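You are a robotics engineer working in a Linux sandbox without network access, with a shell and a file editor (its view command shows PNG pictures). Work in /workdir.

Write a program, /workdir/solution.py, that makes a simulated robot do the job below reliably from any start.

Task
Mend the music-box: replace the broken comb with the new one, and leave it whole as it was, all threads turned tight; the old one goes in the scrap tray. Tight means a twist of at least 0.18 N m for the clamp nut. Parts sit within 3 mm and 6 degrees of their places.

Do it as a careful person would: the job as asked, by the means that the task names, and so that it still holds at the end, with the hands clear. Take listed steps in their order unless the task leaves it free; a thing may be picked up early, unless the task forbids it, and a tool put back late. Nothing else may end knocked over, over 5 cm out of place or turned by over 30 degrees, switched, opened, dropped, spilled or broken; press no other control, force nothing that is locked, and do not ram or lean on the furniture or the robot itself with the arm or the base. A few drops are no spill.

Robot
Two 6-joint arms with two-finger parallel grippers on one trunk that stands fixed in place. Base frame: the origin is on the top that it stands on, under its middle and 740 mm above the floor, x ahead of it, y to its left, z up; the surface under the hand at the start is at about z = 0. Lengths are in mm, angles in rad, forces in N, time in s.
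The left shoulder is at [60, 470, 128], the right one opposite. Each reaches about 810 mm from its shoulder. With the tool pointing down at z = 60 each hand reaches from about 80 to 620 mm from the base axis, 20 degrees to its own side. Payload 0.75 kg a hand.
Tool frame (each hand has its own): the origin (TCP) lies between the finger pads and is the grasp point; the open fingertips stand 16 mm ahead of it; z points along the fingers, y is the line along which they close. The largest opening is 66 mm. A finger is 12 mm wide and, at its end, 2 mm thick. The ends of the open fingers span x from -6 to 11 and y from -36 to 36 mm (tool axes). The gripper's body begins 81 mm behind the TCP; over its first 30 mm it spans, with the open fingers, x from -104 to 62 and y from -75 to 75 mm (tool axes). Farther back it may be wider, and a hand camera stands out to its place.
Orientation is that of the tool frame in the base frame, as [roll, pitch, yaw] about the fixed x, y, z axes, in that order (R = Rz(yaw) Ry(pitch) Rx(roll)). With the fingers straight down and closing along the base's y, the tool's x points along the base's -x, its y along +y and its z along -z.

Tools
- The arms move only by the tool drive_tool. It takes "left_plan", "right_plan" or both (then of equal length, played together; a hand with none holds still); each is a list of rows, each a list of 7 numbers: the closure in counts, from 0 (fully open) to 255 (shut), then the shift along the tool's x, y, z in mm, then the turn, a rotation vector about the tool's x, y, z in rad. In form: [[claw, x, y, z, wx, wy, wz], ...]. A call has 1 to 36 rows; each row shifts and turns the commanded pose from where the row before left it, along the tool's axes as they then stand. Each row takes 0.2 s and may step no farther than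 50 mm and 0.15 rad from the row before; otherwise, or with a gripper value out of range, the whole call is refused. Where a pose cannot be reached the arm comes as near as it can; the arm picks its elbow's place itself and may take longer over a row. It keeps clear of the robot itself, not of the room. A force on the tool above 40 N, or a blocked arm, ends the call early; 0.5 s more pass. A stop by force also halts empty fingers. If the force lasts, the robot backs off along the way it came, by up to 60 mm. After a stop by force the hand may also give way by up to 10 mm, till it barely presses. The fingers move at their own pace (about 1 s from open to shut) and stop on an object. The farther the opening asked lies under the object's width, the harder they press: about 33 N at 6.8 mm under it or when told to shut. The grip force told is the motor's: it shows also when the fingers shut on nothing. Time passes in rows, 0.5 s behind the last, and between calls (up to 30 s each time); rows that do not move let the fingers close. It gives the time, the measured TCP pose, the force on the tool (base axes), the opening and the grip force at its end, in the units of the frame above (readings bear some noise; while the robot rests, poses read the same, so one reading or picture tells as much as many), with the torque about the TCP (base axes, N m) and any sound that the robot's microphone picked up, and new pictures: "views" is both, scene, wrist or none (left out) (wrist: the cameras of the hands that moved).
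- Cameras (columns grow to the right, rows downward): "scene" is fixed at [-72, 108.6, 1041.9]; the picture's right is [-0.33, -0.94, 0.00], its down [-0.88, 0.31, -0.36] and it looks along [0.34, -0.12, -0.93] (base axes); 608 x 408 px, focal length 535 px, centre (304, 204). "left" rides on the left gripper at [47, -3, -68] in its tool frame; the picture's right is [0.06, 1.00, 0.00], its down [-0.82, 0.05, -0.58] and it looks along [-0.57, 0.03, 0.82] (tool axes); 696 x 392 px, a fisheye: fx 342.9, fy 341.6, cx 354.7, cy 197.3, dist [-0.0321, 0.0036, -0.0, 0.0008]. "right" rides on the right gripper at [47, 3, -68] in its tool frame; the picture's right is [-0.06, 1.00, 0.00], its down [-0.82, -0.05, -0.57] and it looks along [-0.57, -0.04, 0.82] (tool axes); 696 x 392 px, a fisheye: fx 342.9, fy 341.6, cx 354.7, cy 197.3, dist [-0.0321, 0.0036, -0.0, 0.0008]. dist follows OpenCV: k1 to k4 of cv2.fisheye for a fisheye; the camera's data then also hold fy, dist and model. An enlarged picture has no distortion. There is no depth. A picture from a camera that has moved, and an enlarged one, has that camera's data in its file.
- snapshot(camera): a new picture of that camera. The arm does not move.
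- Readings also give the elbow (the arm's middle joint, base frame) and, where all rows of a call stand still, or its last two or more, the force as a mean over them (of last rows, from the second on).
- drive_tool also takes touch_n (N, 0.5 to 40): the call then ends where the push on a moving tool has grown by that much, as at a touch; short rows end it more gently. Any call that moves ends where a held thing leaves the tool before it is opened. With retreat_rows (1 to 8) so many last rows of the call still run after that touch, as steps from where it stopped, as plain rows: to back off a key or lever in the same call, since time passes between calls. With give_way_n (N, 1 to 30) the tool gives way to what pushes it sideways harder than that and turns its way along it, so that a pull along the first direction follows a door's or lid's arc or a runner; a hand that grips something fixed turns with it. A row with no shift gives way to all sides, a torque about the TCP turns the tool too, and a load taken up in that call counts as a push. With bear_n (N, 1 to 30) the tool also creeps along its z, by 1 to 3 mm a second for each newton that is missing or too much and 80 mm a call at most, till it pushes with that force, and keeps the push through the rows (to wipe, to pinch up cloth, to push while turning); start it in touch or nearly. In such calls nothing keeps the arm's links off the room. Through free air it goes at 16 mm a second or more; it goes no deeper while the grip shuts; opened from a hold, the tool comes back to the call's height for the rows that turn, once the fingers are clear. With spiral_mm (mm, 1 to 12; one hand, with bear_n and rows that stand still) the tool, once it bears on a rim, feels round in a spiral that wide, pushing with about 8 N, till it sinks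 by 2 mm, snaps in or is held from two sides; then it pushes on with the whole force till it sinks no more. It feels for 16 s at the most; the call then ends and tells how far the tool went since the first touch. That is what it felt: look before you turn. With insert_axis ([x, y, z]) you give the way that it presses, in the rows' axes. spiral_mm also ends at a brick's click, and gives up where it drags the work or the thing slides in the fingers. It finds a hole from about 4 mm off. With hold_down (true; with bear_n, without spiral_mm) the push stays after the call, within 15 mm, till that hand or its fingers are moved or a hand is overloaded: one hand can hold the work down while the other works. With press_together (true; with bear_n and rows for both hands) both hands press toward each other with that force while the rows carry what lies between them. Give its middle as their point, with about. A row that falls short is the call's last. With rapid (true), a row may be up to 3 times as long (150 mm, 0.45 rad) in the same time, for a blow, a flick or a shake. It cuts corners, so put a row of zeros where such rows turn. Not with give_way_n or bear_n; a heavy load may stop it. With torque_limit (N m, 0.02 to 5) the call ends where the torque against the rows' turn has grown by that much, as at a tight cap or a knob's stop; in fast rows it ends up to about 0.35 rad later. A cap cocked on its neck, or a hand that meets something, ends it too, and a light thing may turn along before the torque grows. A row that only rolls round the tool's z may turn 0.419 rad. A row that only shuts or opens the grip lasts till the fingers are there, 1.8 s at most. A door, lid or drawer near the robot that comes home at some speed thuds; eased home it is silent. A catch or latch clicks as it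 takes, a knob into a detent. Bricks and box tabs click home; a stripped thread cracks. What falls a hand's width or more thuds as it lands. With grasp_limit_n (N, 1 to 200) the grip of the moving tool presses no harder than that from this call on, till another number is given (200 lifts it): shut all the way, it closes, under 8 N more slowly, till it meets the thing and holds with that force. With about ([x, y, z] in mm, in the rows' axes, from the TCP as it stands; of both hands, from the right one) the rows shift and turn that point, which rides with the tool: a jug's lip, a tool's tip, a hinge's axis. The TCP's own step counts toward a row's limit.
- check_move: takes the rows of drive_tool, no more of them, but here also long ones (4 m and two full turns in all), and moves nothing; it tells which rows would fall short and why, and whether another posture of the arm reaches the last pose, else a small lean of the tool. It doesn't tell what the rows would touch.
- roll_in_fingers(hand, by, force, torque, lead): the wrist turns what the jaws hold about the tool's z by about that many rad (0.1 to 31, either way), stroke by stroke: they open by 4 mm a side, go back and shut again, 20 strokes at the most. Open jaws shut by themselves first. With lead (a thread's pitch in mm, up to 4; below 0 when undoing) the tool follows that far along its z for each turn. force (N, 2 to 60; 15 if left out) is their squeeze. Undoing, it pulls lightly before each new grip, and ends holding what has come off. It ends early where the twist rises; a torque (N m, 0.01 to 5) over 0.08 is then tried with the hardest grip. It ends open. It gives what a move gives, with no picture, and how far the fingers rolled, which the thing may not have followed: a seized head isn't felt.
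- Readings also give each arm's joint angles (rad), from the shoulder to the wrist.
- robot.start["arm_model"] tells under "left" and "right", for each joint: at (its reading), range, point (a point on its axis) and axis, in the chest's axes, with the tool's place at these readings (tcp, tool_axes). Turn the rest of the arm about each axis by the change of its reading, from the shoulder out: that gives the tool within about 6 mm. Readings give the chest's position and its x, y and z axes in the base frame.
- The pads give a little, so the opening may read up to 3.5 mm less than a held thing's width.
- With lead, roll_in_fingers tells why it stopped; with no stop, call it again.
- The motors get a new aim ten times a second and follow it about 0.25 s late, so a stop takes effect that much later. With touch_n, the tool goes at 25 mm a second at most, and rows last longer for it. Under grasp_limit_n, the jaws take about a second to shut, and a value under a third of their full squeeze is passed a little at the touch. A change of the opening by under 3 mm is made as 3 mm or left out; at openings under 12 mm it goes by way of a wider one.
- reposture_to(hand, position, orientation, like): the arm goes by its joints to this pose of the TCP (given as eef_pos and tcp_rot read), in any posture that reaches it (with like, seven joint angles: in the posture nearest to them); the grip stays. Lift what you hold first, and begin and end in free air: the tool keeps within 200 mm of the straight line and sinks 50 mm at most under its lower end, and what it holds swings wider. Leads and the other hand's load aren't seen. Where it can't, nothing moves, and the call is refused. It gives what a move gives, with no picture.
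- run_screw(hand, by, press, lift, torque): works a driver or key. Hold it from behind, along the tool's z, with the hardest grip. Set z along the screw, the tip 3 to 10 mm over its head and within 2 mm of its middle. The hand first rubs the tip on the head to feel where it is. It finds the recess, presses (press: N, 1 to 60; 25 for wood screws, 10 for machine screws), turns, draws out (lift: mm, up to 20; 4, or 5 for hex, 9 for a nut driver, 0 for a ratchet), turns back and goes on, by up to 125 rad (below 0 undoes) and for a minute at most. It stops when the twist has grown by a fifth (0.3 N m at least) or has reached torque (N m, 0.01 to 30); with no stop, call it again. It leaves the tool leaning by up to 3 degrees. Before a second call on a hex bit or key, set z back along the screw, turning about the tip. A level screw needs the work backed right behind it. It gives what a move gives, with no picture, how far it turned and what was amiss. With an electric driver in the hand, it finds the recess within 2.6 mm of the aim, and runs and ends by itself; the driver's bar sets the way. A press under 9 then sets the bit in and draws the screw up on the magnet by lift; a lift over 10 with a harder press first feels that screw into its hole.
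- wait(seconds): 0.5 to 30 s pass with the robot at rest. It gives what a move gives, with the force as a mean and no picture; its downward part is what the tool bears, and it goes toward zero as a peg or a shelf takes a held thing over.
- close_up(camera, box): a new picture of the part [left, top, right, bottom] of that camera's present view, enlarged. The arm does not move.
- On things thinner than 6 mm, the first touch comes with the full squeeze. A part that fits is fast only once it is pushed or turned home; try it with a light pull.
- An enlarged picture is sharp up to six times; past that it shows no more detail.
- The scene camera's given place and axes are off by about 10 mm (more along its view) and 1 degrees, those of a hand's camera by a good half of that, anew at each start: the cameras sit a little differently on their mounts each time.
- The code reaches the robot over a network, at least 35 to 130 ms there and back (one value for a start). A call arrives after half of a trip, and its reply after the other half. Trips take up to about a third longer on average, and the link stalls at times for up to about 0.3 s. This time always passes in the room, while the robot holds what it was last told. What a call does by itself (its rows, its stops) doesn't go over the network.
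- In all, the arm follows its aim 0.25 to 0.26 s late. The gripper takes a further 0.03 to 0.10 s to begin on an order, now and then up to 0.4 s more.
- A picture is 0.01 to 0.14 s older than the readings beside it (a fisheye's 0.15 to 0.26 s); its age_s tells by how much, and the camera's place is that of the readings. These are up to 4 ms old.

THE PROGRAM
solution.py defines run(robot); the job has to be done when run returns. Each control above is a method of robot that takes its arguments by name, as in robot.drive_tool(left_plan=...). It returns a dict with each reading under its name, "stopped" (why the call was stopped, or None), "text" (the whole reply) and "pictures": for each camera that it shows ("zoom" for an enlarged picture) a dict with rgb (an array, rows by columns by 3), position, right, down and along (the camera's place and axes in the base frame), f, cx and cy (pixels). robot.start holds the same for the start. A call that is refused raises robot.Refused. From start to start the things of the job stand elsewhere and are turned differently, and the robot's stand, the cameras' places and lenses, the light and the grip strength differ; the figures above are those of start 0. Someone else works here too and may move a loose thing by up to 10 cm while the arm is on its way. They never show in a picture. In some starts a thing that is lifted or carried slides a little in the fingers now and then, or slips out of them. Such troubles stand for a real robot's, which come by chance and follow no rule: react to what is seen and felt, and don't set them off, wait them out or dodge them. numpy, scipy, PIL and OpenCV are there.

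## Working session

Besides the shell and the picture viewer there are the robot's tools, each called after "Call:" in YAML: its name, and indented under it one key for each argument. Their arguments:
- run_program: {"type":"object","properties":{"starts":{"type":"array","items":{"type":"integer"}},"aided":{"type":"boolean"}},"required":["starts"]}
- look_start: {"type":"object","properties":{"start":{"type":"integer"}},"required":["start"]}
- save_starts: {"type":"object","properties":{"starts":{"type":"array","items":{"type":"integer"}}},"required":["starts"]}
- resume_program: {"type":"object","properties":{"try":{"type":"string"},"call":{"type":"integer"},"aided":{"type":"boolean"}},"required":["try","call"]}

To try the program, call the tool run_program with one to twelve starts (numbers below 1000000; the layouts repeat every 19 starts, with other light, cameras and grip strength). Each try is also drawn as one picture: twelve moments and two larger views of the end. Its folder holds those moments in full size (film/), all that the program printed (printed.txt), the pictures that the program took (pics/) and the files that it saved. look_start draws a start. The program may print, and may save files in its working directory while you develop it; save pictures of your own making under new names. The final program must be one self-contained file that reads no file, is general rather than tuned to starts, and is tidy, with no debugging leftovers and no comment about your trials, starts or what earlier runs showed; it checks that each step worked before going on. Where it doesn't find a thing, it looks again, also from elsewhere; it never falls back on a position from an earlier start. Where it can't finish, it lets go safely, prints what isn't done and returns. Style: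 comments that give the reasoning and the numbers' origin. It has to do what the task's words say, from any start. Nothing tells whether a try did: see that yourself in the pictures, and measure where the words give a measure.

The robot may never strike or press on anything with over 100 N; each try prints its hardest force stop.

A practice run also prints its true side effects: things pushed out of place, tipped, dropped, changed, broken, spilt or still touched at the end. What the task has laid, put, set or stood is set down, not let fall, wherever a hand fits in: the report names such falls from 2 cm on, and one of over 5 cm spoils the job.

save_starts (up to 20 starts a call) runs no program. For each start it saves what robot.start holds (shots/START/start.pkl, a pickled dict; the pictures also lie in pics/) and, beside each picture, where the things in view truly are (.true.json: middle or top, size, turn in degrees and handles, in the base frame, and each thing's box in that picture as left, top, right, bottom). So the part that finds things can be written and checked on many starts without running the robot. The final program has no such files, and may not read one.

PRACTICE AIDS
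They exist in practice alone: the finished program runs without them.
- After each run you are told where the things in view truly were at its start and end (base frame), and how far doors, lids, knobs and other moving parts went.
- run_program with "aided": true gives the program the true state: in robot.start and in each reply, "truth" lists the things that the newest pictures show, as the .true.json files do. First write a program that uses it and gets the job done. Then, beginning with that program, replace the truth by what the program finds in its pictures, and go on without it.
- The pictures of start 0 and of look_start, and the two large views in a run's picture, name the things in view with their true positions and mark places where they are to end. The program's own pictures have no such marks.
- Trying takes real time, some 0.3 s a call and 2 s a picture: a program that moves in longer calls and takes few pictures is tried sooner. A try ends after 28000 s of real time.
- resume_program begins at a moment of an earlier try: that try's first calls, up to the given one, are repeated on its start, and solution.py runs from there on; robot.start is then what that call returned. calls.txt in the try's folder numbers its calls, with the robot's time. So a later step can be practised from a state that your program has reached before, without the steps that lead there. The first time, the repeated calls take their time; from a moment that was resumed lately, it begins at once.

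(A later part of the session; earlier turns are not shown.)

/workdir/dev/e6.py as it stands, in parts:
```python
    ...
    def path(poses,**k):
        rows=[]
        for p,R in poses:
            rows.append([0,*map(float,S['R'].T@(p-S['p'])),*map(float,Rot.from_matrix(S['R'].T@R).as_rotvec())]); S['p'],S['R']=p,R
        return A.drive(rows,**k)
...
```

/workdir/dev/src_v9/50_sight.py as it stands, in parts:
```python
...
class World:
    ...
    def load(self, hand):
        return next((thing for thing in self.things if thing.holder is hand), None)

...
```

```bash
cd /workdir && sed -n 270,330p src/60_handling.py
```

```text
                break
        for _ in range(2 * (isinstance(part, Nut) and not part.posture and not part.on_studs)):
            # The pads end 3 mm behind the TCP. A nut that is held near there tips in them, and then misses its thread.
            if not -1.8 < (inverse(part.tool_at(grip)) @ hand.tool)[0, 3] < 0.9:
                hand.creep(part.tool_at(grip) @ shift(-0.3), 0.7, step=2)
        self.note(hand, 'down', part, as_twist(inverse(part.tool_at(grip)) @ hand.tool))

    def nestle(self, hand, comb, grip):
        """Slides a finger's flank up to the teeth's plate.

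        The tips stay off the table: touching, they would jam. Coming in too high, the flank would ride up on the plate.
        """
        stopped = hand.creep(comb.place @ grip @ shift(5, 0, -1.5), step=3)
        for attempt in range(8):
            if stopped:
                raise Trouble(f'the fingers have met something beside the {comb.name}')
            if not self.see(hand, comb):
                raise Trouble(f'the {comb.name} does not show between the fingers')
            off = as_twist(inverse(comb.place @ grip) @ hand.tool)
            self.note(hand, 'nestle', comb, off)
            good = off[0] < 0.7 and abs(off[1]) < 2.2 and (-1.3 if off[0] > -0.4 else -0.7) < off[2] < 1.1
            if attempt and good or attempt == 7:
                return
            target = comb.place @ grip @ shift(-0.5 if off[0] < 0 else -1.2, off[1] / 2, 0.2)
            # Small corrections would overshoot, if the joints were led through the whole of their drag.
            stopped = hand.creep(target, 0.7 if attempt else 1.0, step=2)

    def shut_on(self, hand, part, grip):
        """Grips a part, and measures how it sits in the fingers."""
        hand.open_to(0)
        gap = hand.gap
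        # On a comb's ledge the jaws read within 0.7 mm, unless a finger has jammed.
        if abs(gap - part.width) > (0.85 if isinstance(part, Comb) else 2.5):
            self.let_go(hand, part)
            part.lost_by = None if part.on_studs else hand
            raise Trouble(f'the jaws shut to {gap:.1f} mm on the {part.name}')
        # A part that is pushed against the studs would jam on them.
        hand.relax()
        part.give(hand)
        if isinstance(part, Nut):
            # The jaws centre a nut and square it up.
            part.local = shift(z=part.local[2, 3] - inverse(grip)[2, 3]) @ inverse(grip)
        part.as_gripped = part.local
        self.look(hand)

    def take(self, hand, part, grip):
        """Picks a part up, clear of what is round it. A comb that hangs badly is put back while it is still low."""
        part.failed.append((hand, grip))
        self.reach_for(hand, part, grip)
        holder, place, on_studs = part.holder, part.place, part.on_studs
        self.shut_on(hand, part, grip)
        # Wrenched round by over 1.3 degrees, a comb binds on the studs. That is hard to see, so a third try goes ahead anyway.
        if isinstance(part, Comb) and on_studs and len(part.failed) < 3 and abs(turn_vector(part.local @ grip)[2]) > 0.023:
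            part.give(holder, inverse(holder.place) @ place)
            self.let_go(hand, part)
            raise Trouble(f'the {part.name} is not square in the fingers')
        wedged = isinstance(part, Comb) and self.is_wedged(part)
        if wedged:
            self.draw_out(hand, part)
        self.lift(hand, 12)
        self.look(hand)
```

```bash
cd /workdir && cat dev/mont.py; ls runs/065_start131/pics/*left.png | sed 's/.*\///; s/_left.png//' | tr '\n' ' '
```

```text
import cv2,numpy as np,sys
def mont(fs,out='/tmp/m0.png',cols=2,scale=1.0,label=True):
    ims=[]
    for f in fs:
        im=cv2.imread(f) if isinstance(f,str) else f
        if scale!=1: im=cv2.resize(im,None,fx=scale,fy=scale,interpolation=cv2.INTER_AREA if scale<1 else cv2.INTER_CUBIC)
        if label and isinstance(f,str):
            cv2.putText(im,f.split('/')[-1][:-4] if '/pics/' not in f else f.split('/')[-3]+'/'+f.split('/')[-1][:-4],(4,14),0,0.45,(255,0,255),1)
        ims.append(im)
    h=max(i.shape[0] for i in ims);w=max(i.shape[1] for i in ims)
    rows=(len(ims)+cols-1)//cols
    M=np.zeros((rows*h,cols*w,3),np.uint8)
    for k,i in enumerate(ims): M[k//cols*h:k//cols*h+i.shape[0],k%cols*w:k%cols*w+i.shape[1]]=i
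    cv2.imwrite(out,M)
if __name__=='__main__':
    mont(sys.argv[3:],cols=int(sys.argv[1]),scale=float(sys.argv[2]))
000 006 010 028 041 045 049 115 118 122 131 261 264 267 270 274 278 289 292 296 299 302 306 309 313 320 323 327 331 334 337 340 343 346 350 354 357 360 363 370 374 378 381 384 387 390 394 398 402 405 408 411 414 418 422 426 429 432 435 438 442 446 450 453 456 459 462 466 470 474 477 480 483 486 489 492 496 499 502 505 508 511 514 517 520 526 529 532 535 538 541 544 548 552 555 558 561 564 569 572 576 579 582 586 589 592 595 598 601 605 608 611 616 620 624 627 630 633 636 639 642 645 648 651 655 658 662 665 668 671 
```

```bash
cd /workdir && cat dev/x23.py; cat src/40_hand.py
```

```text
import traceback,builtins
def run(robot):
    w,X=begin(robot,Job);steps=w.steps()
    def p(*a):
        builtins.print(f'[{k}@{w.left.robot.n}]',*a);log('!!!!',*a)
        if sys.exc_info()[0] not in(None,Trouble): log(traceback.format_exc());builtins.print('   ^^^ BUG')
    globals()['print']=p
    try:
        k=X.get('k',0)
        if 'MUTATE' in globals(): MUTATE(w)
        for k,(name,step) in enumerate(steps):
            if k<X.get('k',0): continue
            if k>globals().get('LAST',9): break
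            if any(t.lost_by for t in w.things): w.persist(w.recover,lambda:None)
            checkpoint(str(k),w,k=k);log('=====',k,name)
            if not w.persist(step,w.recover): print('GAVE UP');break
            tr(w.left,'comb','bar','nut','box')
        else: print('DONE')
        w.persist(w.withdraw,w.free_hands)
    except Exception as e:
        print('CRASH',repr(e));log(traceback.format_exc())
    finally: dump()


# ---------------------------------------------------------------- the arms

OPENING = 66.0
ROLL_LIMIT, BEND_LIMIT = 3.05, 2.17
SHOULDER_HEIGHT = 113.0
# The readings list seven joints, of which the third is a blank.
JOINTS = [0, 1, 3, 4, 5, 6]
# The joints stick within 5 to 14 mrad of their aim, the last one has play besides. Those that stand still while the
# hand goes down are shaken loose before a fine move, by these shares of a swing that dies away.
SHAKE = np.array([0.8, 0, 0, 1, 0, 1.7])
# How far each joint trails its aim while it moves (rad), from stepping it to and fro.
DRAG = np.array([0.0022, 0.012, 0.008, 0.0035, 0.005, 0.0015])
# A wall may stand this close beside a shoulder.
ELBOW_ROOM = 105.0


class Hand:
    """An arm with its gripper and camera. It takes and gives true poses, and allows for the readings' error."""

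    def __init__(self, robot, side, readings):
        self.robot, self.side, self.readings = robot, side, readings
        self.sign = 1 if side == 'left' else -1
        arm = readings['arm_model'][side]
        chest = pose(np.transpose(readings['chest axes']), readings['chest position'])
        self.joint_zero = np.array(arm['at'])[JOINTS]
        self.joint_points = apply(chest, arm['point'])[JOINTS]
        self.joint_axes = unit(np.array(arm['axis']) @ chest[:3, :3].T)[JOINTS]
        self.shoulder = self.joint_points[0, :2]
        self.resting, self.posture = downward([360, self.shoulder[1], 250], math.pi), self.reading('joint angles')
        # The camera's place on the gripper as the robot's description gives it; calibrate() refines it.
        s = self.sign
        axes = np.column_stack([[0.06 * s, 0.9982, 0], [-0.817, 0.049 * s, -0.5745], [-0.5735, 0.035 * s, 0.8185]])
        self.mount = pose(Rotation.from_matrix(axes).as_matrix(), [47, -2.8 * s, -68.1])
        self.error_turn, self.error_shift = np.eye(3), np.zeros(3)
        self.claw = 255 * (1 - self.gap / OPENING)
        self.anchored_at, self.calibrated = None, False
        # Where the arm has been told to be, and how far each joint trails that.
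        self.aim, self.lag = self.read, np.zeros(6)

    def reading(self, name):
        return np.array(self.readings[f'{self.side}_{name}'])

    @property
    def gap(self):
        return float(self.reading('finger_gap'))

    @property
    def read(self):
        return pose(Rotation.from_euler('xyz', self.reading('tcp_rot')).as_matrix(), self.reading('eef_pos'))

    def bearing(self, point):
        away = np.asarray(point)[:2] - self.shoulder
        return math.atan2(away[1], away[0])

    def distance(self, point):
        return np.linalg.norm(np.asarray(point)[:2] - self.shoulder)

    def error_at(self, point):
        """The readings' error sits mostly in the wrist, so it swings round the shoulder with the arm."""
        swing = turn([0, 0, self.bearing(point)])
        return swing @ self.error_turn @ swing.T, swing @ self.error_shift

    @property
    def tool(self):
        read = self.read
        rot, pos = self.error_at(read[:3, 3])
        return pose(rot @ read[:3, :3], read[:3, 3] + pos)

    place = tool

    def as_read(self, target):
        point = target[:3, 3]
        for _ in range(3):
            rot, pos = self.error_at(point)
            point = target[:3, 3] - pos
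        return pose(rot.T @ target[:3, :3], point)

    def anchor(self, seen, known):
        """Learns the readings' error from a thing that shows at one pose and is known to be at another."""
        true, read = known @ inverse(seen) @ self.tool, self.read
        swing = turn([0, 0, self.bearing(read[:3, 3])])
        self.error_turn = swing.T @ true[:3, :3] @ read[:3, :3].T @ swing
        self.error_shift = swing.T @ (true[:3, 3] - read[:3, 3])
        self.anchored_at = read

    def doubt(self):
        """How far the tool may be from where it is thought to be (mm, rad): this grows with the way since the last anchor."""
        if self.anchored_at is None:
            return 12.0, 0.06
        way = as_twist(inverse(self.anchored_at) @ self.read)
        way = np.linalg.norm(way[:3]) + 60 * np.linalg.norm(way[3:])
        return min(0.8 + 0.04 * way, 8.0), min(0.008 + 0.00015 * way, 0.035)

    def roll_for(self, target):
        """The last joint's angle at a downward pose: 0 with the camera on the shoulder's side."""
        return wrap(heading_of(target) - self.bearing(target[:3, 3]) - math.pi)

    def links(self, read):
        """The upper arm and the forearm at a pose, as vectors. Both are 303 mm long, and end 185 mm behind the TCP."""
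        reach = apply(read, [0, 0, -185]) - [*self.shoulder, SHOULDER_HEIGHT]
        up = unit(np.cross(np.cross(reach, [0, 0, 1]), reach)) * math.sqrt(max(303 ** 2 - reach @ reach / 4, 0))
        return reach / 2 + up, reach / 2 - up

    def limits(self, read, spare=1.0):
        """How near a pose is to each of the arm's limits, and the way off it. 1 is at the limit, less some room to spare.

        The links are 85 mm thick. The elbow's room comes last.
        """
        upper, fore = self.links(read)
        wrist, body = upper + fore, apply(read, [-25, 0, -100])
        out, distance, span = unit(wrist[:2]), np.hypot(*wrist[:2]), np.linalg.norm(wrist)
        bend = math.acos(np.clip(unit(fore) @ read[:3, 2], -1, 1))
        # By check_move the gripper meets the arm's foot 125 mm from the shoulder, or 175 mm when it stands across, and
        # the trunk, a post on the base axis, when the middle of its body is 100 mm from there.
        nearest = 127 + 13 * spare + min(70 * abs(math.sin(self.roll_for(read))), 50)
        # A nearly straight arm reads its joints' friction as 20 N and more.
        return [(span / (602 - 14 * spare), -out), (bend / (BEND_LIMIT - 0.1 * spare), -out), (nearest / distance, out),
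                ((100 + 3 * spare) / np.hypot(*body[:2]), unit(body[:2])),
                ((85 - upper[:2] @ out) * abs(out[1]) / ELBOW_ROOM, out)]

    def within_reach(self, target):
        """The nearest pose that the arm reaches. Above the work it also keeps its elbow in."""
        read = self.as_read(target)
        for _ in range(100):
            share, way = max(self.limits(read)[:None if target[2, 3] > 110 else -1], key=lambda limit: limit[0])
            if share <= 1:
                break
            read, target = shift(*3 * way) @ read, shift(*3 * way) @ target
        return target

    def strain(self, target, spare=1.0):
        """Under 1 if the arm can work at and over a pose; the less, the easier. With no spare it can just get there."""
        read = self.as_read(target)
        *shares, elbow = (share for share, _ in self.limits(shift(z=15 + 25 * spare) @ read, spare))
        # A hand that leans across its arm has to roll farther, or less far, than an upright one.
        roll, (x, y, _) = self.roll_for(read), self.links(read)[1] @ read[:3, :3]
        roll = max(abs(roll), abs(roll + wrap(math.atan2(-y, -x) - roll)))
        return max(*shares, min(elbow, 0.98), roll / (ROLL_LIMIT - 0.03 - 0.22 * spare))

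    def jacobian(self):
        """How the tool shifts and turns (base axes) with each joint."""
        link, columns = np.eye(4), []
        changes = self.reading('joint angles')[JOINTS] - self.joint_zero
        for point, axis, change in zip(self.joint_points, self.joint_axes, changes):
            along = link[:3, :3] @ axis
            columns.append(np.r_[np.cross(along, self.read[:3, 3] - apply(link, point)), along])
            link = link @ shift(*point) @ pose(turn(axis * change)) @ shift(*-point)
        return np.transpose(columns)

    def call(self, control, **arguments):
        reply = getattr(self.robot, control)(**arguments)
        self.readings.update(reply)
        if reply.get('stopped') or 'bear_n' in arguments:
            # These set the aim back to where the arm is.
            self.aim, self.lag = self.read, np.zeros(6)
        return reply

    def play(self, rows, **options):
        for row in rows:
            self.aim = self.aim @ twist(row[1:])
        return self.call('drive_tool', **{f'{self.side}_plan': rows}, **options)['stopped']

    def rows(self, poses, step, turn_step):
        """Rows of drive_tool that lead from the present reading through these poses, also given as read."""
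        rows, here = [], self.read
        for there in poses:
            whole = inverse(here) @ there
            rotation = turn_vector(whole)
            n = max(1, math.ceil(max(np.linalg.norm(whole[:3, 3]) / step, np.linalg.norm(rotation) / turn_step)))
            rows += [[round(self.claw), *map(float, turn(-rotation * k / n) @ whole[:3, 3] / n), *map(float, rotation / n)]
                     for k in range(n)]
            here = there
        return rows

    def drive(self, poses, step=30.0, turn_step=0.12, **options):
        """Goes through poses given as read. Returns why it was stopped, or None."""
        start, rows = self.read, self.rows(poses, step, turn_step)
        for first in range(0, len(rows), 36):
            stopped = self.play(rows[first:first + 36], **options)
            if stopped:
                return stopped
        for here, there in zip([start] + poses, poses):
            self.lag = np.clip(self.lag + self.joint_change(here, there), -DRAG, DRAG)
        return None

    def glide(self, poses, *steps):
        """A move through free air. Where it ends, the joints trail their aim by their drag alone."""
        stopped = self.drive(poses, *steps)
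        self.aim = self.with_joints(self.read, self.lag)
        return stopped

    def relax(self):
        """Takes back what the arm was told and has not done. It then neither pushes nor creeps on."""
        self.drive([self.read @ inverse(self.aim) @ self.read])
        self.lag = np.zeros(6)

    def joint_change(self, here, there):
        return np.linalg.solve(self.jacobian(), np.r_[there[:3, 3] - here[:3, 3], turn_vector(there[:3, :3] @ here[:3, :3].T)])

    def with_joints(self, place, change):
        motion = self.jacobian() @ change
        return pose(turn(motion[3:]) @ place[:3, :3], place[:3, 3] + motion[:3])

    def creep(self, target, share=1.0, **options):
        """A short straight move. Joints that turn back are first led through their drag, or the hand would stray by 4 mm."""
        start, end = self.read, self.as_read(target)
        change = self.joint_change(start, end)
        lead = np.where(np.abs(change) > 0.0015, share * (DRAG * np.sign(change) - self.lag), 0)
        return self.drive([self.with_joints(start, lead), self.with_joints(end, lead)], **options)

    def nudge(self, x=0.0, y=0.0, z=0.0, **options):
        return self.drive([shift(x, y, z) @ self.read], **options)

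    def way_to(self, target):
        """Poses along a long straight move. The hand rolls the way that keeps its last joint in range."""
        start = self.tool
        roll = self.roll_for(self.as_read(target)) - self.roll_for(self.read)

        def heading_at(k):
            return roll * k + wrap(self.bearing((1 - k) * start[:3, 3] + k * target[:3, 3]) - self.bearing(start[:3, 3]))
        lean = turn_vector(turn([0, 0, -heading_at(1)]) @ target[:3, :3] @ start[:3, :3].T)
        n = max(1, math.ceil(max(abs(heading_at(1)) / 0.11, apart(target, start) / 20)))
        return [pose(turn([0, 0, heading_at(k)]) @ turn(lean * k) @ start[:3, :3], (1 - k) * start[:3, 3] + k * target[:3, 3])
                for k in np.arange(n + 1) / n]

    def approach(self, target, gain=1.0):
        """A fine move in free air, good to about half a millimetre: comes down on the target from 16 mm above."""
        end = self.read @ twist(gain * as_twist(inverse(self.read) @ self.as_read(target)))
        heights = (16, 16, 13, 10, 7.5, 5.5, 4, 2.5, 1.5, 0.5)
        swings = np.geomspace(0.026, 0.007, len(heights)) * (-1) ** np.arange(len(heights))
        path = [shift(z=z) @ self.with_joints(end, a * SHAKE) for z, a in zip(heights, swings)]
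        return self.glide(path + [end])

    def roll(self, angle, rise=0.0, step=0.4, **options):
        """Turns about the fingers' axis, anticlockwise as seen from above."""
        n = max(1, math.ceil(abs(angle) / step))
        return self.play([[round(self.claw), 0, 0, -rise / n, 0, 0, -angle / n]] * n, **options)

    def unwind(self):
        """Takes an arm that has got stuck against one of its limits back to its rest, by its joints."""
        angles = Rotation.from_matrix(self.resting[:3, :3]).as_euler('xyz')
        self.call('reposture_to', hand=self.side, position=self.resting[:3, 3].tolist(), orientation=angles.tolist(),
                  like=self.posture.tolist())
        self.aim, self.lag = self.read, np.zeros(6)

    def feel_down(self):
        """Bears lightly on what is under the load and feels round in a spiral till it sinks."""
        self.play([[round(self.claw), 0, 0, 0, 0, 0, 0]] * 2, bear_n=4, spiral_mm=3)

    def open_to(self, gap, **options):
        self.claw = 255 * (1 - gap / OPENING)
        self.drive([self.read], **options)

    def look(self):
        """A new picture from the hand's camera. Pictures come 0.2 s late, so the arm settles first."""
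        self.call('wait', seconds=0.5)
        return View(self.call('snapshot', camera=self.side)['pictures'][self.side], self.tool @ self.mount)

    def without_fingers(self, view):
        view = view.copy()
        for sign in (-1, 1):
            a, b, c, d, e = view.seen(self.tool, finger_corners(self.gap, sign))
            # From their roots the fingers run on to the picture's side and bottom.
            far = view.picture['cx'] + sign * 400
            view.cover(np.array([a, b, c, d, e, 3 * e - 2 * d, [far, 500], [far, a[1] - 8], a + [sign * 40, -8]]), 3)
        return view

    def calibrate(self):
        """Finds where the camera sits from the outline of the fingers at two openings."""
        sightings = []
        for gap in (24.0, 50.0):
            self.open_to(gap)
            view, edges = View(self.look().picture, np.eye(4)), finger_edges(self.gap).moved(inverse(self.mount))
            sightings.append((view, lambda eye, edges=edges: edges))
        # Cameras sit off by about 3 mm across their view, 7 mm along it and a third of a degree.
        starts = search(*sightings[-1], np.eye(4), lattice((12, 12, 21), (1.5, 1.5, 3)), span=5)
        best = best_of(fit(sightings, np.eye(4), [3, 3, 7] + [0.006] * 3, start=start) for _, start in starts)
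        if best.share > 0.6:
            self.mount, self.calibrated = self.mount @ inverse(best.place), True
```

```bash
cd /workdir && cat src/50_sight.py
```

```text
# ---------------------------------------------------------------- keeping track of the things

class Trouble(Exception):
    """A step did not work out."""


# The part of the table that the arms serve, as its middle and its reach along x and y.
TABLE_MIDDLE, TABLE_REACH = np.array([260.0, 0.0, 0.0]), (260, 520)
# Right fits find 60 to 95 % of a thing's edges, wrong ones under half. Glare and shade can cost a right one more,
# so less will do where the thing shows just where it was expected.
SURE, LIKELY = 0.55, 0.4
WIDE = (8, 6, 4, 3, 2, 1.5)


def laid_flat(place, height):
    return flat(*place[:2, 3], heading_of(place), height)


def facing_as_before(thing, place):
    """A flat nut looks the same all round, and the bar from both ends. They keep the heading nearest to their last."""
    turned = wrap(heading_of(thing.place) - heading_of(place))
    if not thing.swing:
        return place @ flat(0, 0, turned)
    return place @ flat(0, 0, math.pi) if isinstance(thing, Bar) and abs(turned) > math.pi / 2 else place


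class World:
    """What is known of the things, and the ways to look at them."""

    def __init__(self, robot):
        readings = dict(robot.start)
        self.hands = [Hand(robot, side, readings) for side in ('left', 'right')]
        self.box, self.tray = Box(), Tray()
        self.old, self.new = Comb('broken comb', 'rust', LESS_RED | DARKER), Comb('new comb', 'steel', WARMER | DARKER)
        self.bar, self.nuts = Bar(), [Nut(-1), Nut(1)]
        self.things = [self.box, self.tray, self.old, self.new, self.bar, *self.nuts]
        for part in (self.old, self.bar, *self.nuts):
            part.give(self.box, part.seat)
        # Where each hand last saw the box.
        self.box_for = {}

    def model(self, thing):
        return model_of(thing, self.things)

    def load(self, hand):
        return next((thing for thing in self.things if thing.holder is hand), None)

    def check_hold(self, hand):
        part = self.load(hand)
        if part and hand.gap < part.width - 6:
            part.give(None)
            part.lost_by = hand
            raise Trouble(f'the {part.name} has slipped out of the {hand.side} hand')

    def sweep(self, view, thing, centre, reach, headings, step, doubt):
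        """Fits of a thing at the likeliest places in a wide area, best first."""
        sightings = [(view, self.model(thing))]
        starts = scan(*sightings[0], centre, reach, headings, step, most=6)
        # A wrist that is tilted against its readings shows a tall thing askew, so edges are also sought farther off.
        fits = [best_of(fit(sightings, start, doubt, first + WIDE) for first in ((), (16, 12))) for _, start in starts]
        return sorted(fits, key=lambda f: -f.score)

    def without_others(self, view, thing):
        """Masks the other things on the table, whose many edges could pass for this one's."""
        for other in self.things:
            if other is not thing and other.known and other.holder is None:
                view = view.without(other.place, other.bulk)
        return view

    def may_be(self, view, thing, fitted):
        """The round feet of the trunk and the arms could pass for a nut, and so could the leaflet's pictures, beyond the work."""
        at = fitted.place[:3, 3]
        return (fitted.score > LIKELY and thing.has_its_colour(view, fitted.place)
                and np.hypot(*at[:2]) > 60 and min(hand.distance(at) for hand in self.hands) > 110 and at[0] < 470)

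    def hints(self, thing):
        """Where on the table the scene camera may be showing a thing, best first. These places are some 20 mm off."""
        view = self.without_others(View(self.hands[0].call('snapshot', camera='scene')['pictures']['scene']), thing)
        fits = []
        for posture in thing.postures:
            thing.lie(posture)
            headings = np.radians(range(0, 360 if thing.swing else 1, max(thing.stride, 6)))
            fits += self.sweep(view, thing, TABLE_MIDDLE, TABLE_REACH, headings, 3.0, [20, 20, 8, 0.015, 0.015, 0.1])
        places = []
        for f in sorted(fits, key=lambda f: -f.score):
            if self.may_be(view, thing, f) and all(apart(f.place, other) > 15 for other in places):
                places.append(laid_flat(f.place, 0))
        return places

    def fit_around(self, view, thing, guess, doubt, reach, pivot=(0, 0, 0)):
        """The best fit from the last known place, or from the likeliest places within reach of it."""
        reaches = WIDE
        if isinstance(thing, Nut) and np.linalg.norm(view.eye(thing.place)) < 130:
            # This close a nut's knurls are 3 px deep, and its rim is their mean.
            view, reaches = view.copy().smooth(2.0), (8, 6, 5, 5)
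        sightings = [(view, self.model(thing))]
        step = max(1.0, max(reach) / 6)
        starts = [start for _, start in search(*sightings[0], thing.place, lattice(reach, [step] * 3), span=2.5, most=2)]
        return best_of(fit(sightings, guess, doubt, reaches, start, pivot) for start in [thing.place, *starts])

    def fit_leaning(self, view, comb):
        """In a picture, a comb's lean and its distance easily pass for each other. So fits are begun at several of each."""
        last, back = comb.local, shift(0, COMB_HOLE_Y, COMB_BACK[5])
        middle = comb.place @ back
        sight = unit((middle - view.camera)[:3, 3])
        fits = []
        for depth, lean in itertools.product((-10, 0, 10, 20), (0, -0.35)):
            comb.place = shift(*depth * sight) @ laid_flat(middle, middle[2, 3]) @ twist([0, 0, 0, lean, 0, 0]) @ inverse(back)
            # What the box hides of it is worked out anew for the second, finer fit.
            for reaches in (WIDE, WIDE[3:]):
                fitted = fit([(view, self.model(comb))], comb.place, [5, 5, 5, 0.1, 0.1, 0.05], reaches)
                comb.place = fitted.place
            fits.append(fitted)
        comb.local = last
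        return best_of(fits)

    def look(self, hand):
        """A picture from a hand's camera, with the fingers and their load masked. Measures how the load sits in them."""
        whole = hand.look()
        view, part = hand.without_fingers(whole), self.load(hand)
        if part is None:
            return view
        self.check_hold(hand)
        # A nut stands out in front of the fingers.
        shown = whole if isinstance(part, Nut) else view
        guess, pivot = hand.tool @ part.as_gripped, apply(inverse(part.local), [0, 0, TIP - 5])
        best = self.fit_around(shown, part, guess, part.play, (0, 0, 0), pivot)
        if best.score < SURE + 0.1:
            slid = self.fit_around(shown, part, part.place, part.play + part.slide, (6, 6, 6), pivot)
            if slid.score > max(best.score + 0.1, LIKELY):
                best, part.as_gripped = slid, inverse(hand.tool) @ slid.place
        self.note(hand, 'held', part, best)
        if best.score > LIKELY:
            part.place = best.place
        return view.without(part.place, [shrunk(block, -1.5) for block in part.blocks])

    def see(self, hand, thing):
        """Measures where a thing is in a new picture from that hand. Tells whether it was found."""
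        view = self.look(hand)
        if thing.holder is None:
            return self.see_standing(hand, thing, view)
        return self.see_standing(hand, thing.holder, view) and self.see_resting(thing, view)

    def see_resting(self, part, view):
        """Fits a part on the box or in the tray."""
        level = tilt_of(part.local) < 0.01
        if part.on_studs and tilt_of(part.local) < 0.1:
            # The studs leave it half a millimetre of play, but it may be stuck anywhere up their length.
            tilt = 0.002 if isinstance(part, Nut) else 0.03
            guess = self.box.place @ shift(z=part.raised) @ part.seat
            best = self.fit_around(view, part, guess, [0.3, 0.3, 4, tilt, tilt, 0.007], (0, 0, 12))
        else:
            doubt = [3, 3, 0.1, 0.002, 0.002, 0.05] if level else [3, 3, 2, 0.04, 0.04, 0.05]
            best = self.fit_around(view, part, part.place, doubt, (12, 12, 0))
            if isinstance(part, Comb) and not level:
                other = self.fit_leaning(view, part)
                best = other if other.score > best.score + 0.03 and other.count > best.count + 4 else best
        self.note(part.holder.seen_by, 'part', part, best)
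        if best.score < LIKELY:
            return False
        height = part.local[2, 3]
        part.place = facing_as_before(part, best.place)
        if part.seated or level and not part.on_studs:
            part.local = laid_flat(part.local, part.seat[2, 3] if part.seated else height)
        return True

    def see_standing(self, hand, thing, view):
        """Fits a thing on the table, first where it is expected and then all round there.

        It stands level and at a known height, which tells the readings' error in tilt and height.
        """
        if thing is self.box and thing.seen_by and hand in self.box_for and apart(self.box_for[hand], thing.place) < 35:
            # The two arms' readings disagree by up to 25 mm, so each hand goes by its own last sighting.
            thing.place = self.box_for[hand]
        guess = thing.place
        far, askew = hand.doubt()
        if isinstance(thing, Nut):
            # It is too small to tell a tilt.
            askew = 0.004
        best, needed = Fit(guess), SURE
        if hand.anchored_at is not None:
            pivot = apply(inverse(guess), hand.tool[:3, 3])
            doubt = [far] * 3 + [askew, askew, askew + (0.05 if thing.posture == 1 else 0.01)]
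            best = self.fit_around(view, thing, guess, doubt, [2 * far, 2 * far, far], pivot)
            if thing.seen_by is hand and np.linalg.norm(apply(best.place, pivot) - hand.tool[:3, 3]) < 2 * far:
                needed = LIKELY
        if best.score < SURE + 0.1 or thing.seen_by is not hand:
            wide = self.sweep(view, thing, guess[:3, 3], 130, thing.headings(), 3.0, [20, 20, 12, askew, askew, 0.1])[0]
            # A corner or two can be fitted in many ways, so it takes a good part of a thing to show that it has moved.
            part_seen = wide.count / len(self.model(thing)(view.eye(wide.place)))
            if wide.score > max(best.score + 0.03, SURE) and wide.score * part_seen > 0.22:
                best = wide
        self.note(hand, 'see', thing, best)
        # Its long edges alone fit anywhere along the box.
        if best.score < needed or tilt_of(best.place) > 0.2 or thing is self.box and best.spread[:3].max() > 2.5:
            return False
        seen = facing_as_before(thing, best.place)
        rot, turned = levelling(seen), wrap(heading_of(guess) - heading_of(seen))
        if hand.anchored_at is None and abs(turned) < 0.15:
            # The scene camera's headings are good to a degree or two, better than those of a wrist.
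            rot = turn([0, 0, turned]) @ rot
        tcp = hand.tool[:3, 3]
        known = shift(*tcp) @ pose(rot) @ shift(*-tcp) @ seen
        if abs(known[2, 3] - guess[2, 3]) > 2 * far + 6:
            return False
        known[2, 3] = guess[2, 3]
        hand.anchor(seen, known)
        view.camera = hand.tool @ hand.mount
        thing.place, thing.seen_by = known, hand
        if thing is self.box:
            self.box_for[hand] = known
        return True
```

```bash
cd /workdir && P=runs/065_start131/pics; python dev/mont.py 3 0.62 $(for n in 323 327 331 334 337 340 343 346 350 354 357 360 363 370 374; do echo $P/${n}_left.png; done); sed -n 286,400p runs/065_start131/calls.txt | awk '{printf "%s:%s:%s ", $1,$2,substr($4,1,2)}'
```

```text
286:439.2:sn 287:441.0:dr 288:442.1:wa 289:442.2:sn 290:445.3:dr 291:446.4:wa 292:446.4:sn 293:449.4:dr 294:450.6:wa 295:450.6:sn 296:452.7:dr 297:453.8:wa 298:453.8:sn 299:456.1:dr 300:457.1:wa 301:457.2:sn 302:458.6:dr 303:459.7:wa 304:459.8:sn 305:461.0:dr 306:461.8:dr 307:462.9:wa 308:462.9:sn 309:465.4:dr 310:466.5:wa 311:466.6:sn 312:469.6:dr 313:470.7:wa 314:470.8:sn 315:472.8:dr 316:473.9:wa 317:474.0:sn 318:475.4:dr 319:476.5:wa 320:476.6:sn 321:477.9:dr 322:479.7:dr 323:482.5:dr 324:485.0:dr 325:486.4:dr 326:487.5:wa 327:487.6:sn 328:490.8:dr 329:491.9:wa 330:492.0:sn 331:494.7:dr 332:496.3:dr 333:497.4:wa 334:497.5:sn 335:499.7:dr 336:500.8:wa 337:500.9:sn 338:502.9:dr 339:504.0:wa 340:504.0:sn 341:506.5:dr 342:507.6:wa 343:507.7:sn 344:509.8:dr 345:510.9:wa 346:511.0:sn 347:513.7:dr 348:515.1:dr 349:516.2:wa 350:516.3:sn 351:519.6:dr 352:520.7:wa 353:520.8:sn 354:523.5:dr 355:525.1:dr 356:526.2:wa 357:526.3:sn 358:528.7:dr 359:529.8:wa 360:529.9:sn 361:532.1:dr 362:533.2:wa 363:533.3:sn 364:535.9:dr 365:537.0:wa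 366:537.1:sn 367:539.6:dr 368:540.7:wa 369:540.8:sn 370:543.7:dr 371:545.1:dr 372:546.1:wa 373:546.3:sn 374:550.0:dr 375:551.1:wa 376:551.2:sn 377:554.2:dr 378:555.8:dr 379:556.9:wa 380:557.0:sn 381:559.4:dr 382:560.4:wa 383:560.5:sn 384:562.8:dr 385:563.9:wa 386:564.0:sn 387:566.6:dr 388:567.7:wa 389:568.0:sn 390:570.3:dr 391:571.4:wa 392:571.5:sn 393:574.7:dr 394:576.1:dr 395:577.2:wa 396:577.3:sn 397:581.0:dr 398:582.0:wa 399:582.1:sn 400:586.2:dr 
```

View /tmp/m0.png

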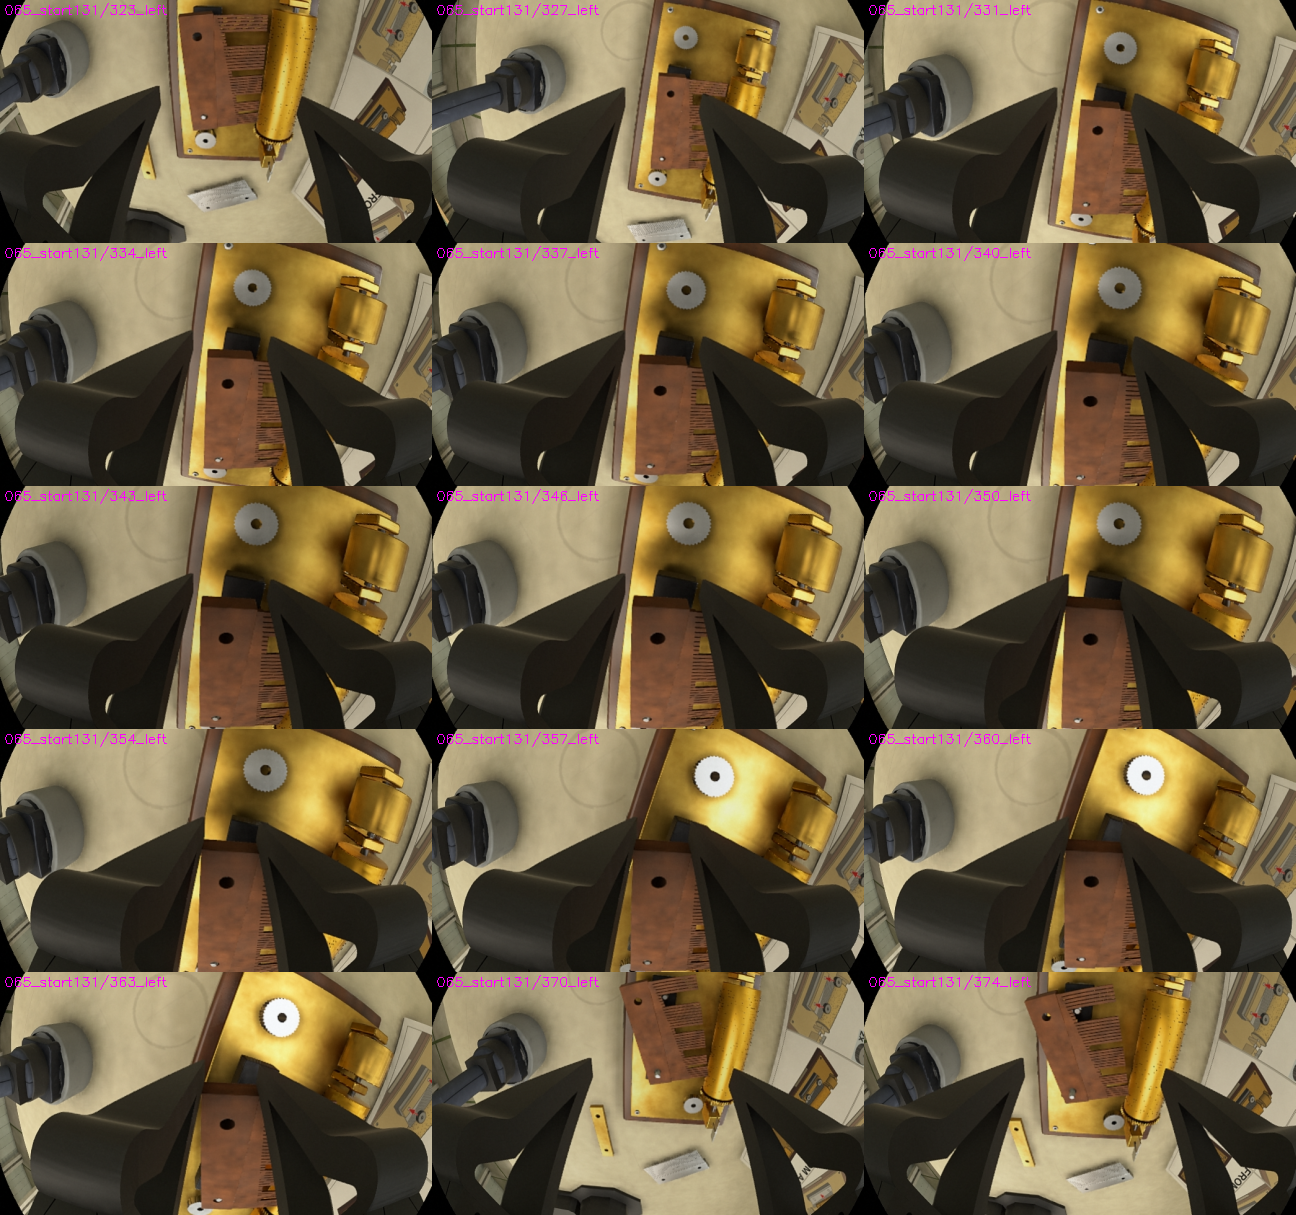

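```bash
cd /workdir && P=runs/065_start131/pics; python dev/mont.py 3 0.62 $(for n in 270 274 278 289 299 302 306 309 313 320 394 398 402 405 408; do echo $P/${n}_left.png; done)
```

```text
(no output)
```

View /tmp/m0.png

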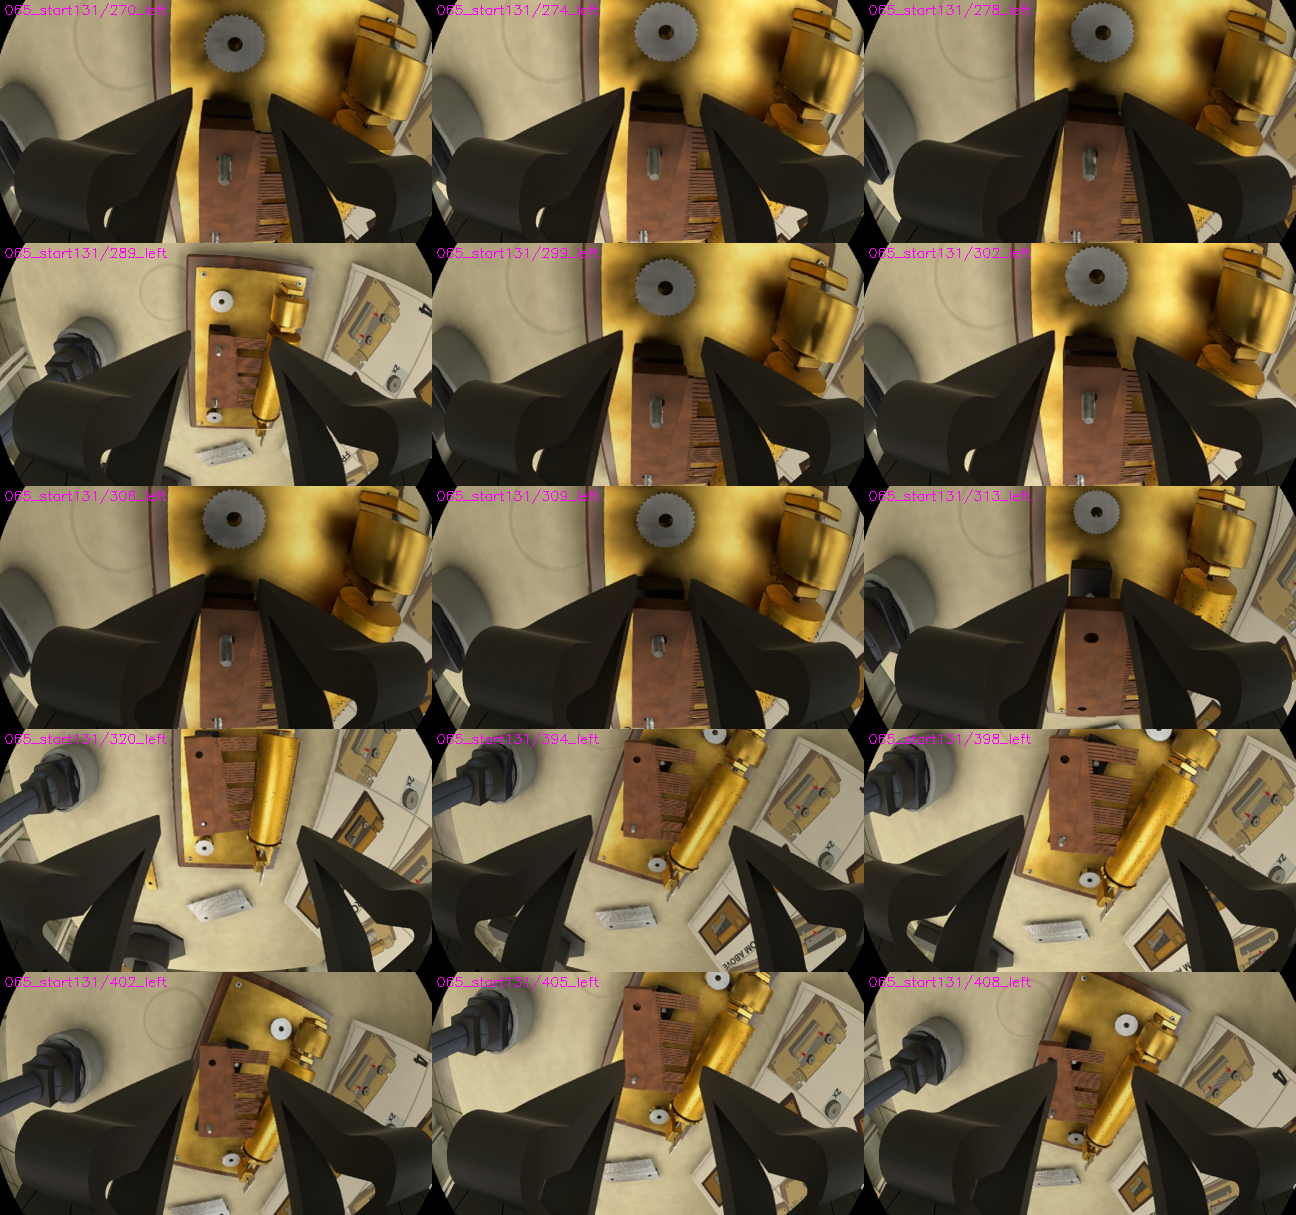

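View /workdir/runs/065_start137/film.png

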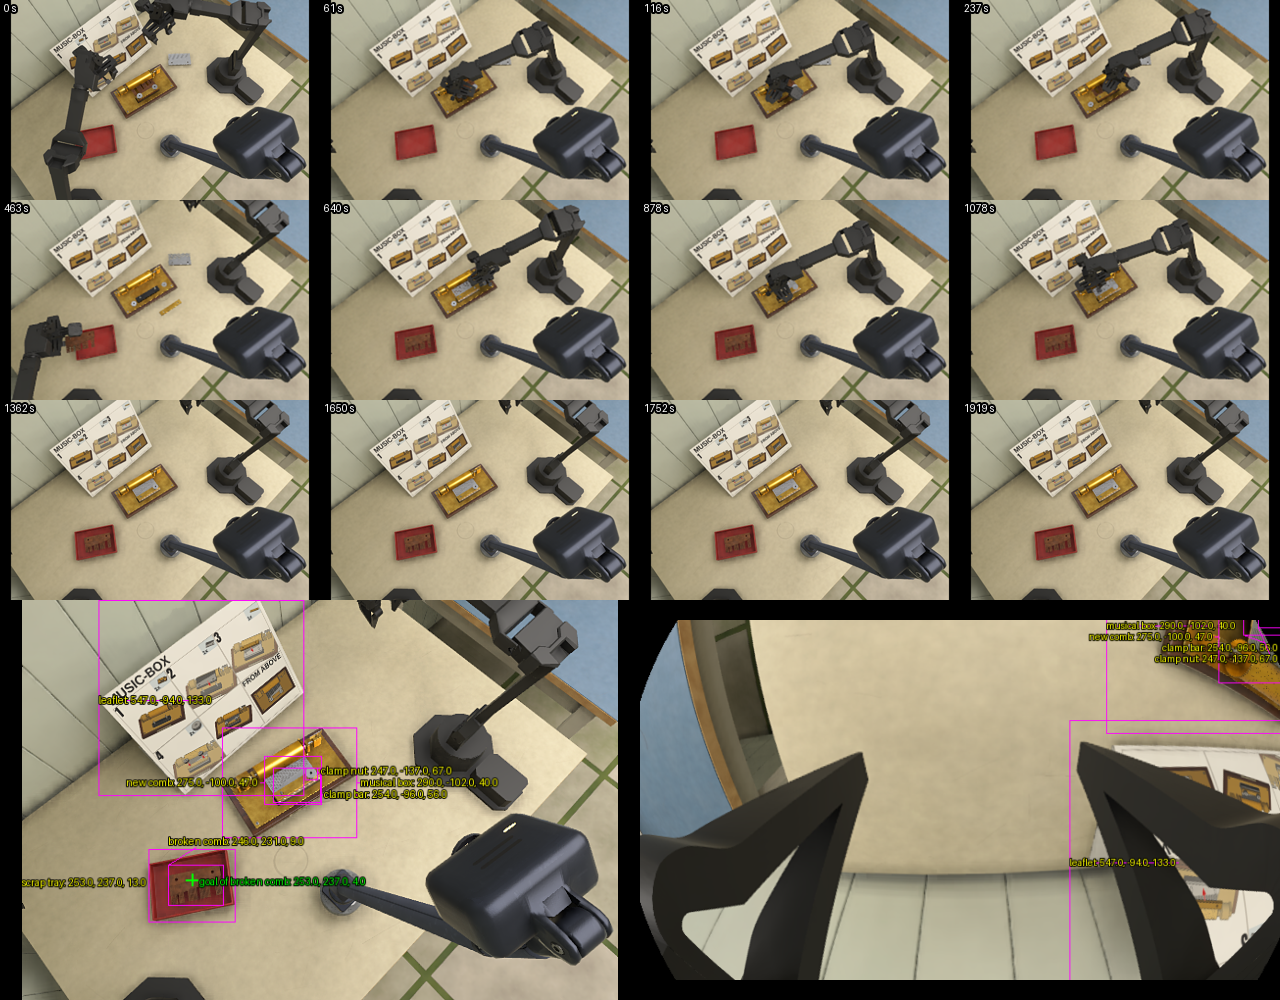

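```bash
cd /workdir && python - <<'E'
import glob,json,os
calls=[l.split() for l in open('runs/065_start137/calls.txt')]
fs=sorted(glob.glob('runs/065_start137/pics/*.json'),key=lambda f:int(os.path.basename(f).split('_')[0]))
print(json.load(open(fs[-1])).keys())
for f in fs:
    n=int(os.path.basename(f).split('_')[0]);d=json.load(open(f))
    if 560<n<1000: print(os.path.basename(f)[:-5].replace('_left','l').replace('_right','r'),[round(x) for x in d['position']],end='; ')
E
```

```text
dict_keys(['position', 'right', 'down', 'along', 'f', 'cx', 'cy', 'fy', 'dist', 'model', 'age_s'])
590r [200, -119, 186]; 593r [201, -122, 166]; 607r [229, 15, 281]; 610r [219, 1, 166]; 613r [216, 1, 137]; 616r [214, 3, 135]; 619r [214, 2, 135]; 622r [214, 2, 135]; 625r [214, 2, 134]; 628r [214, 2, 132]; 635r [216, 2, 114]; 638r [217, 1, 118]; 641r [220, -1, 124]; 644r [229, -7, 145]; 647r [229, -7, 159]; 650r [219, -38, 182]; 653r [216, -43, 169]; 656r [214, -40, 168]; 659r [216, -42, 163]; 662r [216, -42, 162]; 666r [216, -41, 156]; 678r [216, -43, 164]; 681r [217, -40, 171]; 684r [220, -39, 162]; 687r [219, -37, 159]; 690r [220, -38, 158]; 695r [220, -39, 157]; 698r [220, -39, 163]; 701r [219, -36, 163]; 704r [217, -36, 160]; 707r [217, -38, 158]; 711r [218, -37, 159]; 716r [218, -37, 158]; 719r [217, -39, 160]; 722r [220, -36, 165]; 725r [218, -36, 160]; 728r [218, -38, 158]; 733r [218, -38, 158]; 736r [217, -39, 162]; 739r [219, -37, 161]; 742r [220, -39, 161]; 745r [216, -38, 158]; 748r [217, -38, 158]; 754r [217, -39, 158]; 757r [216, -40, 159]; 760r [220, -34, 167]; 763r [218, -36, 159]; 766r [220, -37, 158]; 774r [192, -34, 276]; 777r [236, -46, 218]; 783l [314, -10, 264]; 786l [332, -43, 193]; 789l [337, -34, 181]; 796r [267, -36, 267]; 799r [258, -31, 197]; 802r [248, -36,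 175]; 805r [243, -38, 174]; 820r [220, -31, 277]; 823r [214, 26, 280]; 826r [220, -97, 266]; 829r [150, -34, 278]; 831_scene [-58, 124, 1000]; 834r [172, -390, 270]; 837r [327, -398, 267]; 840r [154, -244, 271]; 843r [326, -249, 265]; 846r [149, -100, 268]; 849r [332, -98, 268]; 853l [149, 93, 262]; 856l [326, 95, 260]; 859l [271, -20, 189]; 862l [146, 241, 261]; 865l [328, 245, 268]; 869l [168, 380, 267]; 872l [325, 394, 266]; 877r [217, -46, 268]; 880r [214, 17, 271]; 883r [220, -115, 267]; 886r [218, -155, 210]; 889r [145, -47, 268]; 891_scene [-58, 124, 1000]; 894r [176, -386, 270]; 897r [325, -401, 266]; 900r [156, -242, 271]; 903r [327, -247, 263]; 906r [150, -102, 269]; 909r [330, -95, 269]; 913l [148, 94, 262]; 916l [326, 94, 260]; 919l [148, 241, 258]; 922l [327, 243, 267]; 925l [168, 384, 269]; 928l [326, 394, 266]; 934r [215, -45, 266]; 937r [213, 16, 270]; 940r [218, -116, 268]; 943r [227, -131, 204]; 946r [226, -131, 202]; 949r [244, -105, 183]; 952r [246, -101, 150]; 955r [246, -95, 150]; 958r [245, -90, 150]; 961r [249, -84, 150]; 964r [248, -80, 151]; 967r [246, -86, 146]; 982r [223, -81, 272]; 985r [222, -16, 279]; 988r [223, -151, 268]; 991r [221, -146, 209]; 994r [151, -83, 266]; 996_scene [-58, 124, 1000]; 999r [176, -387, 272]; 
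```

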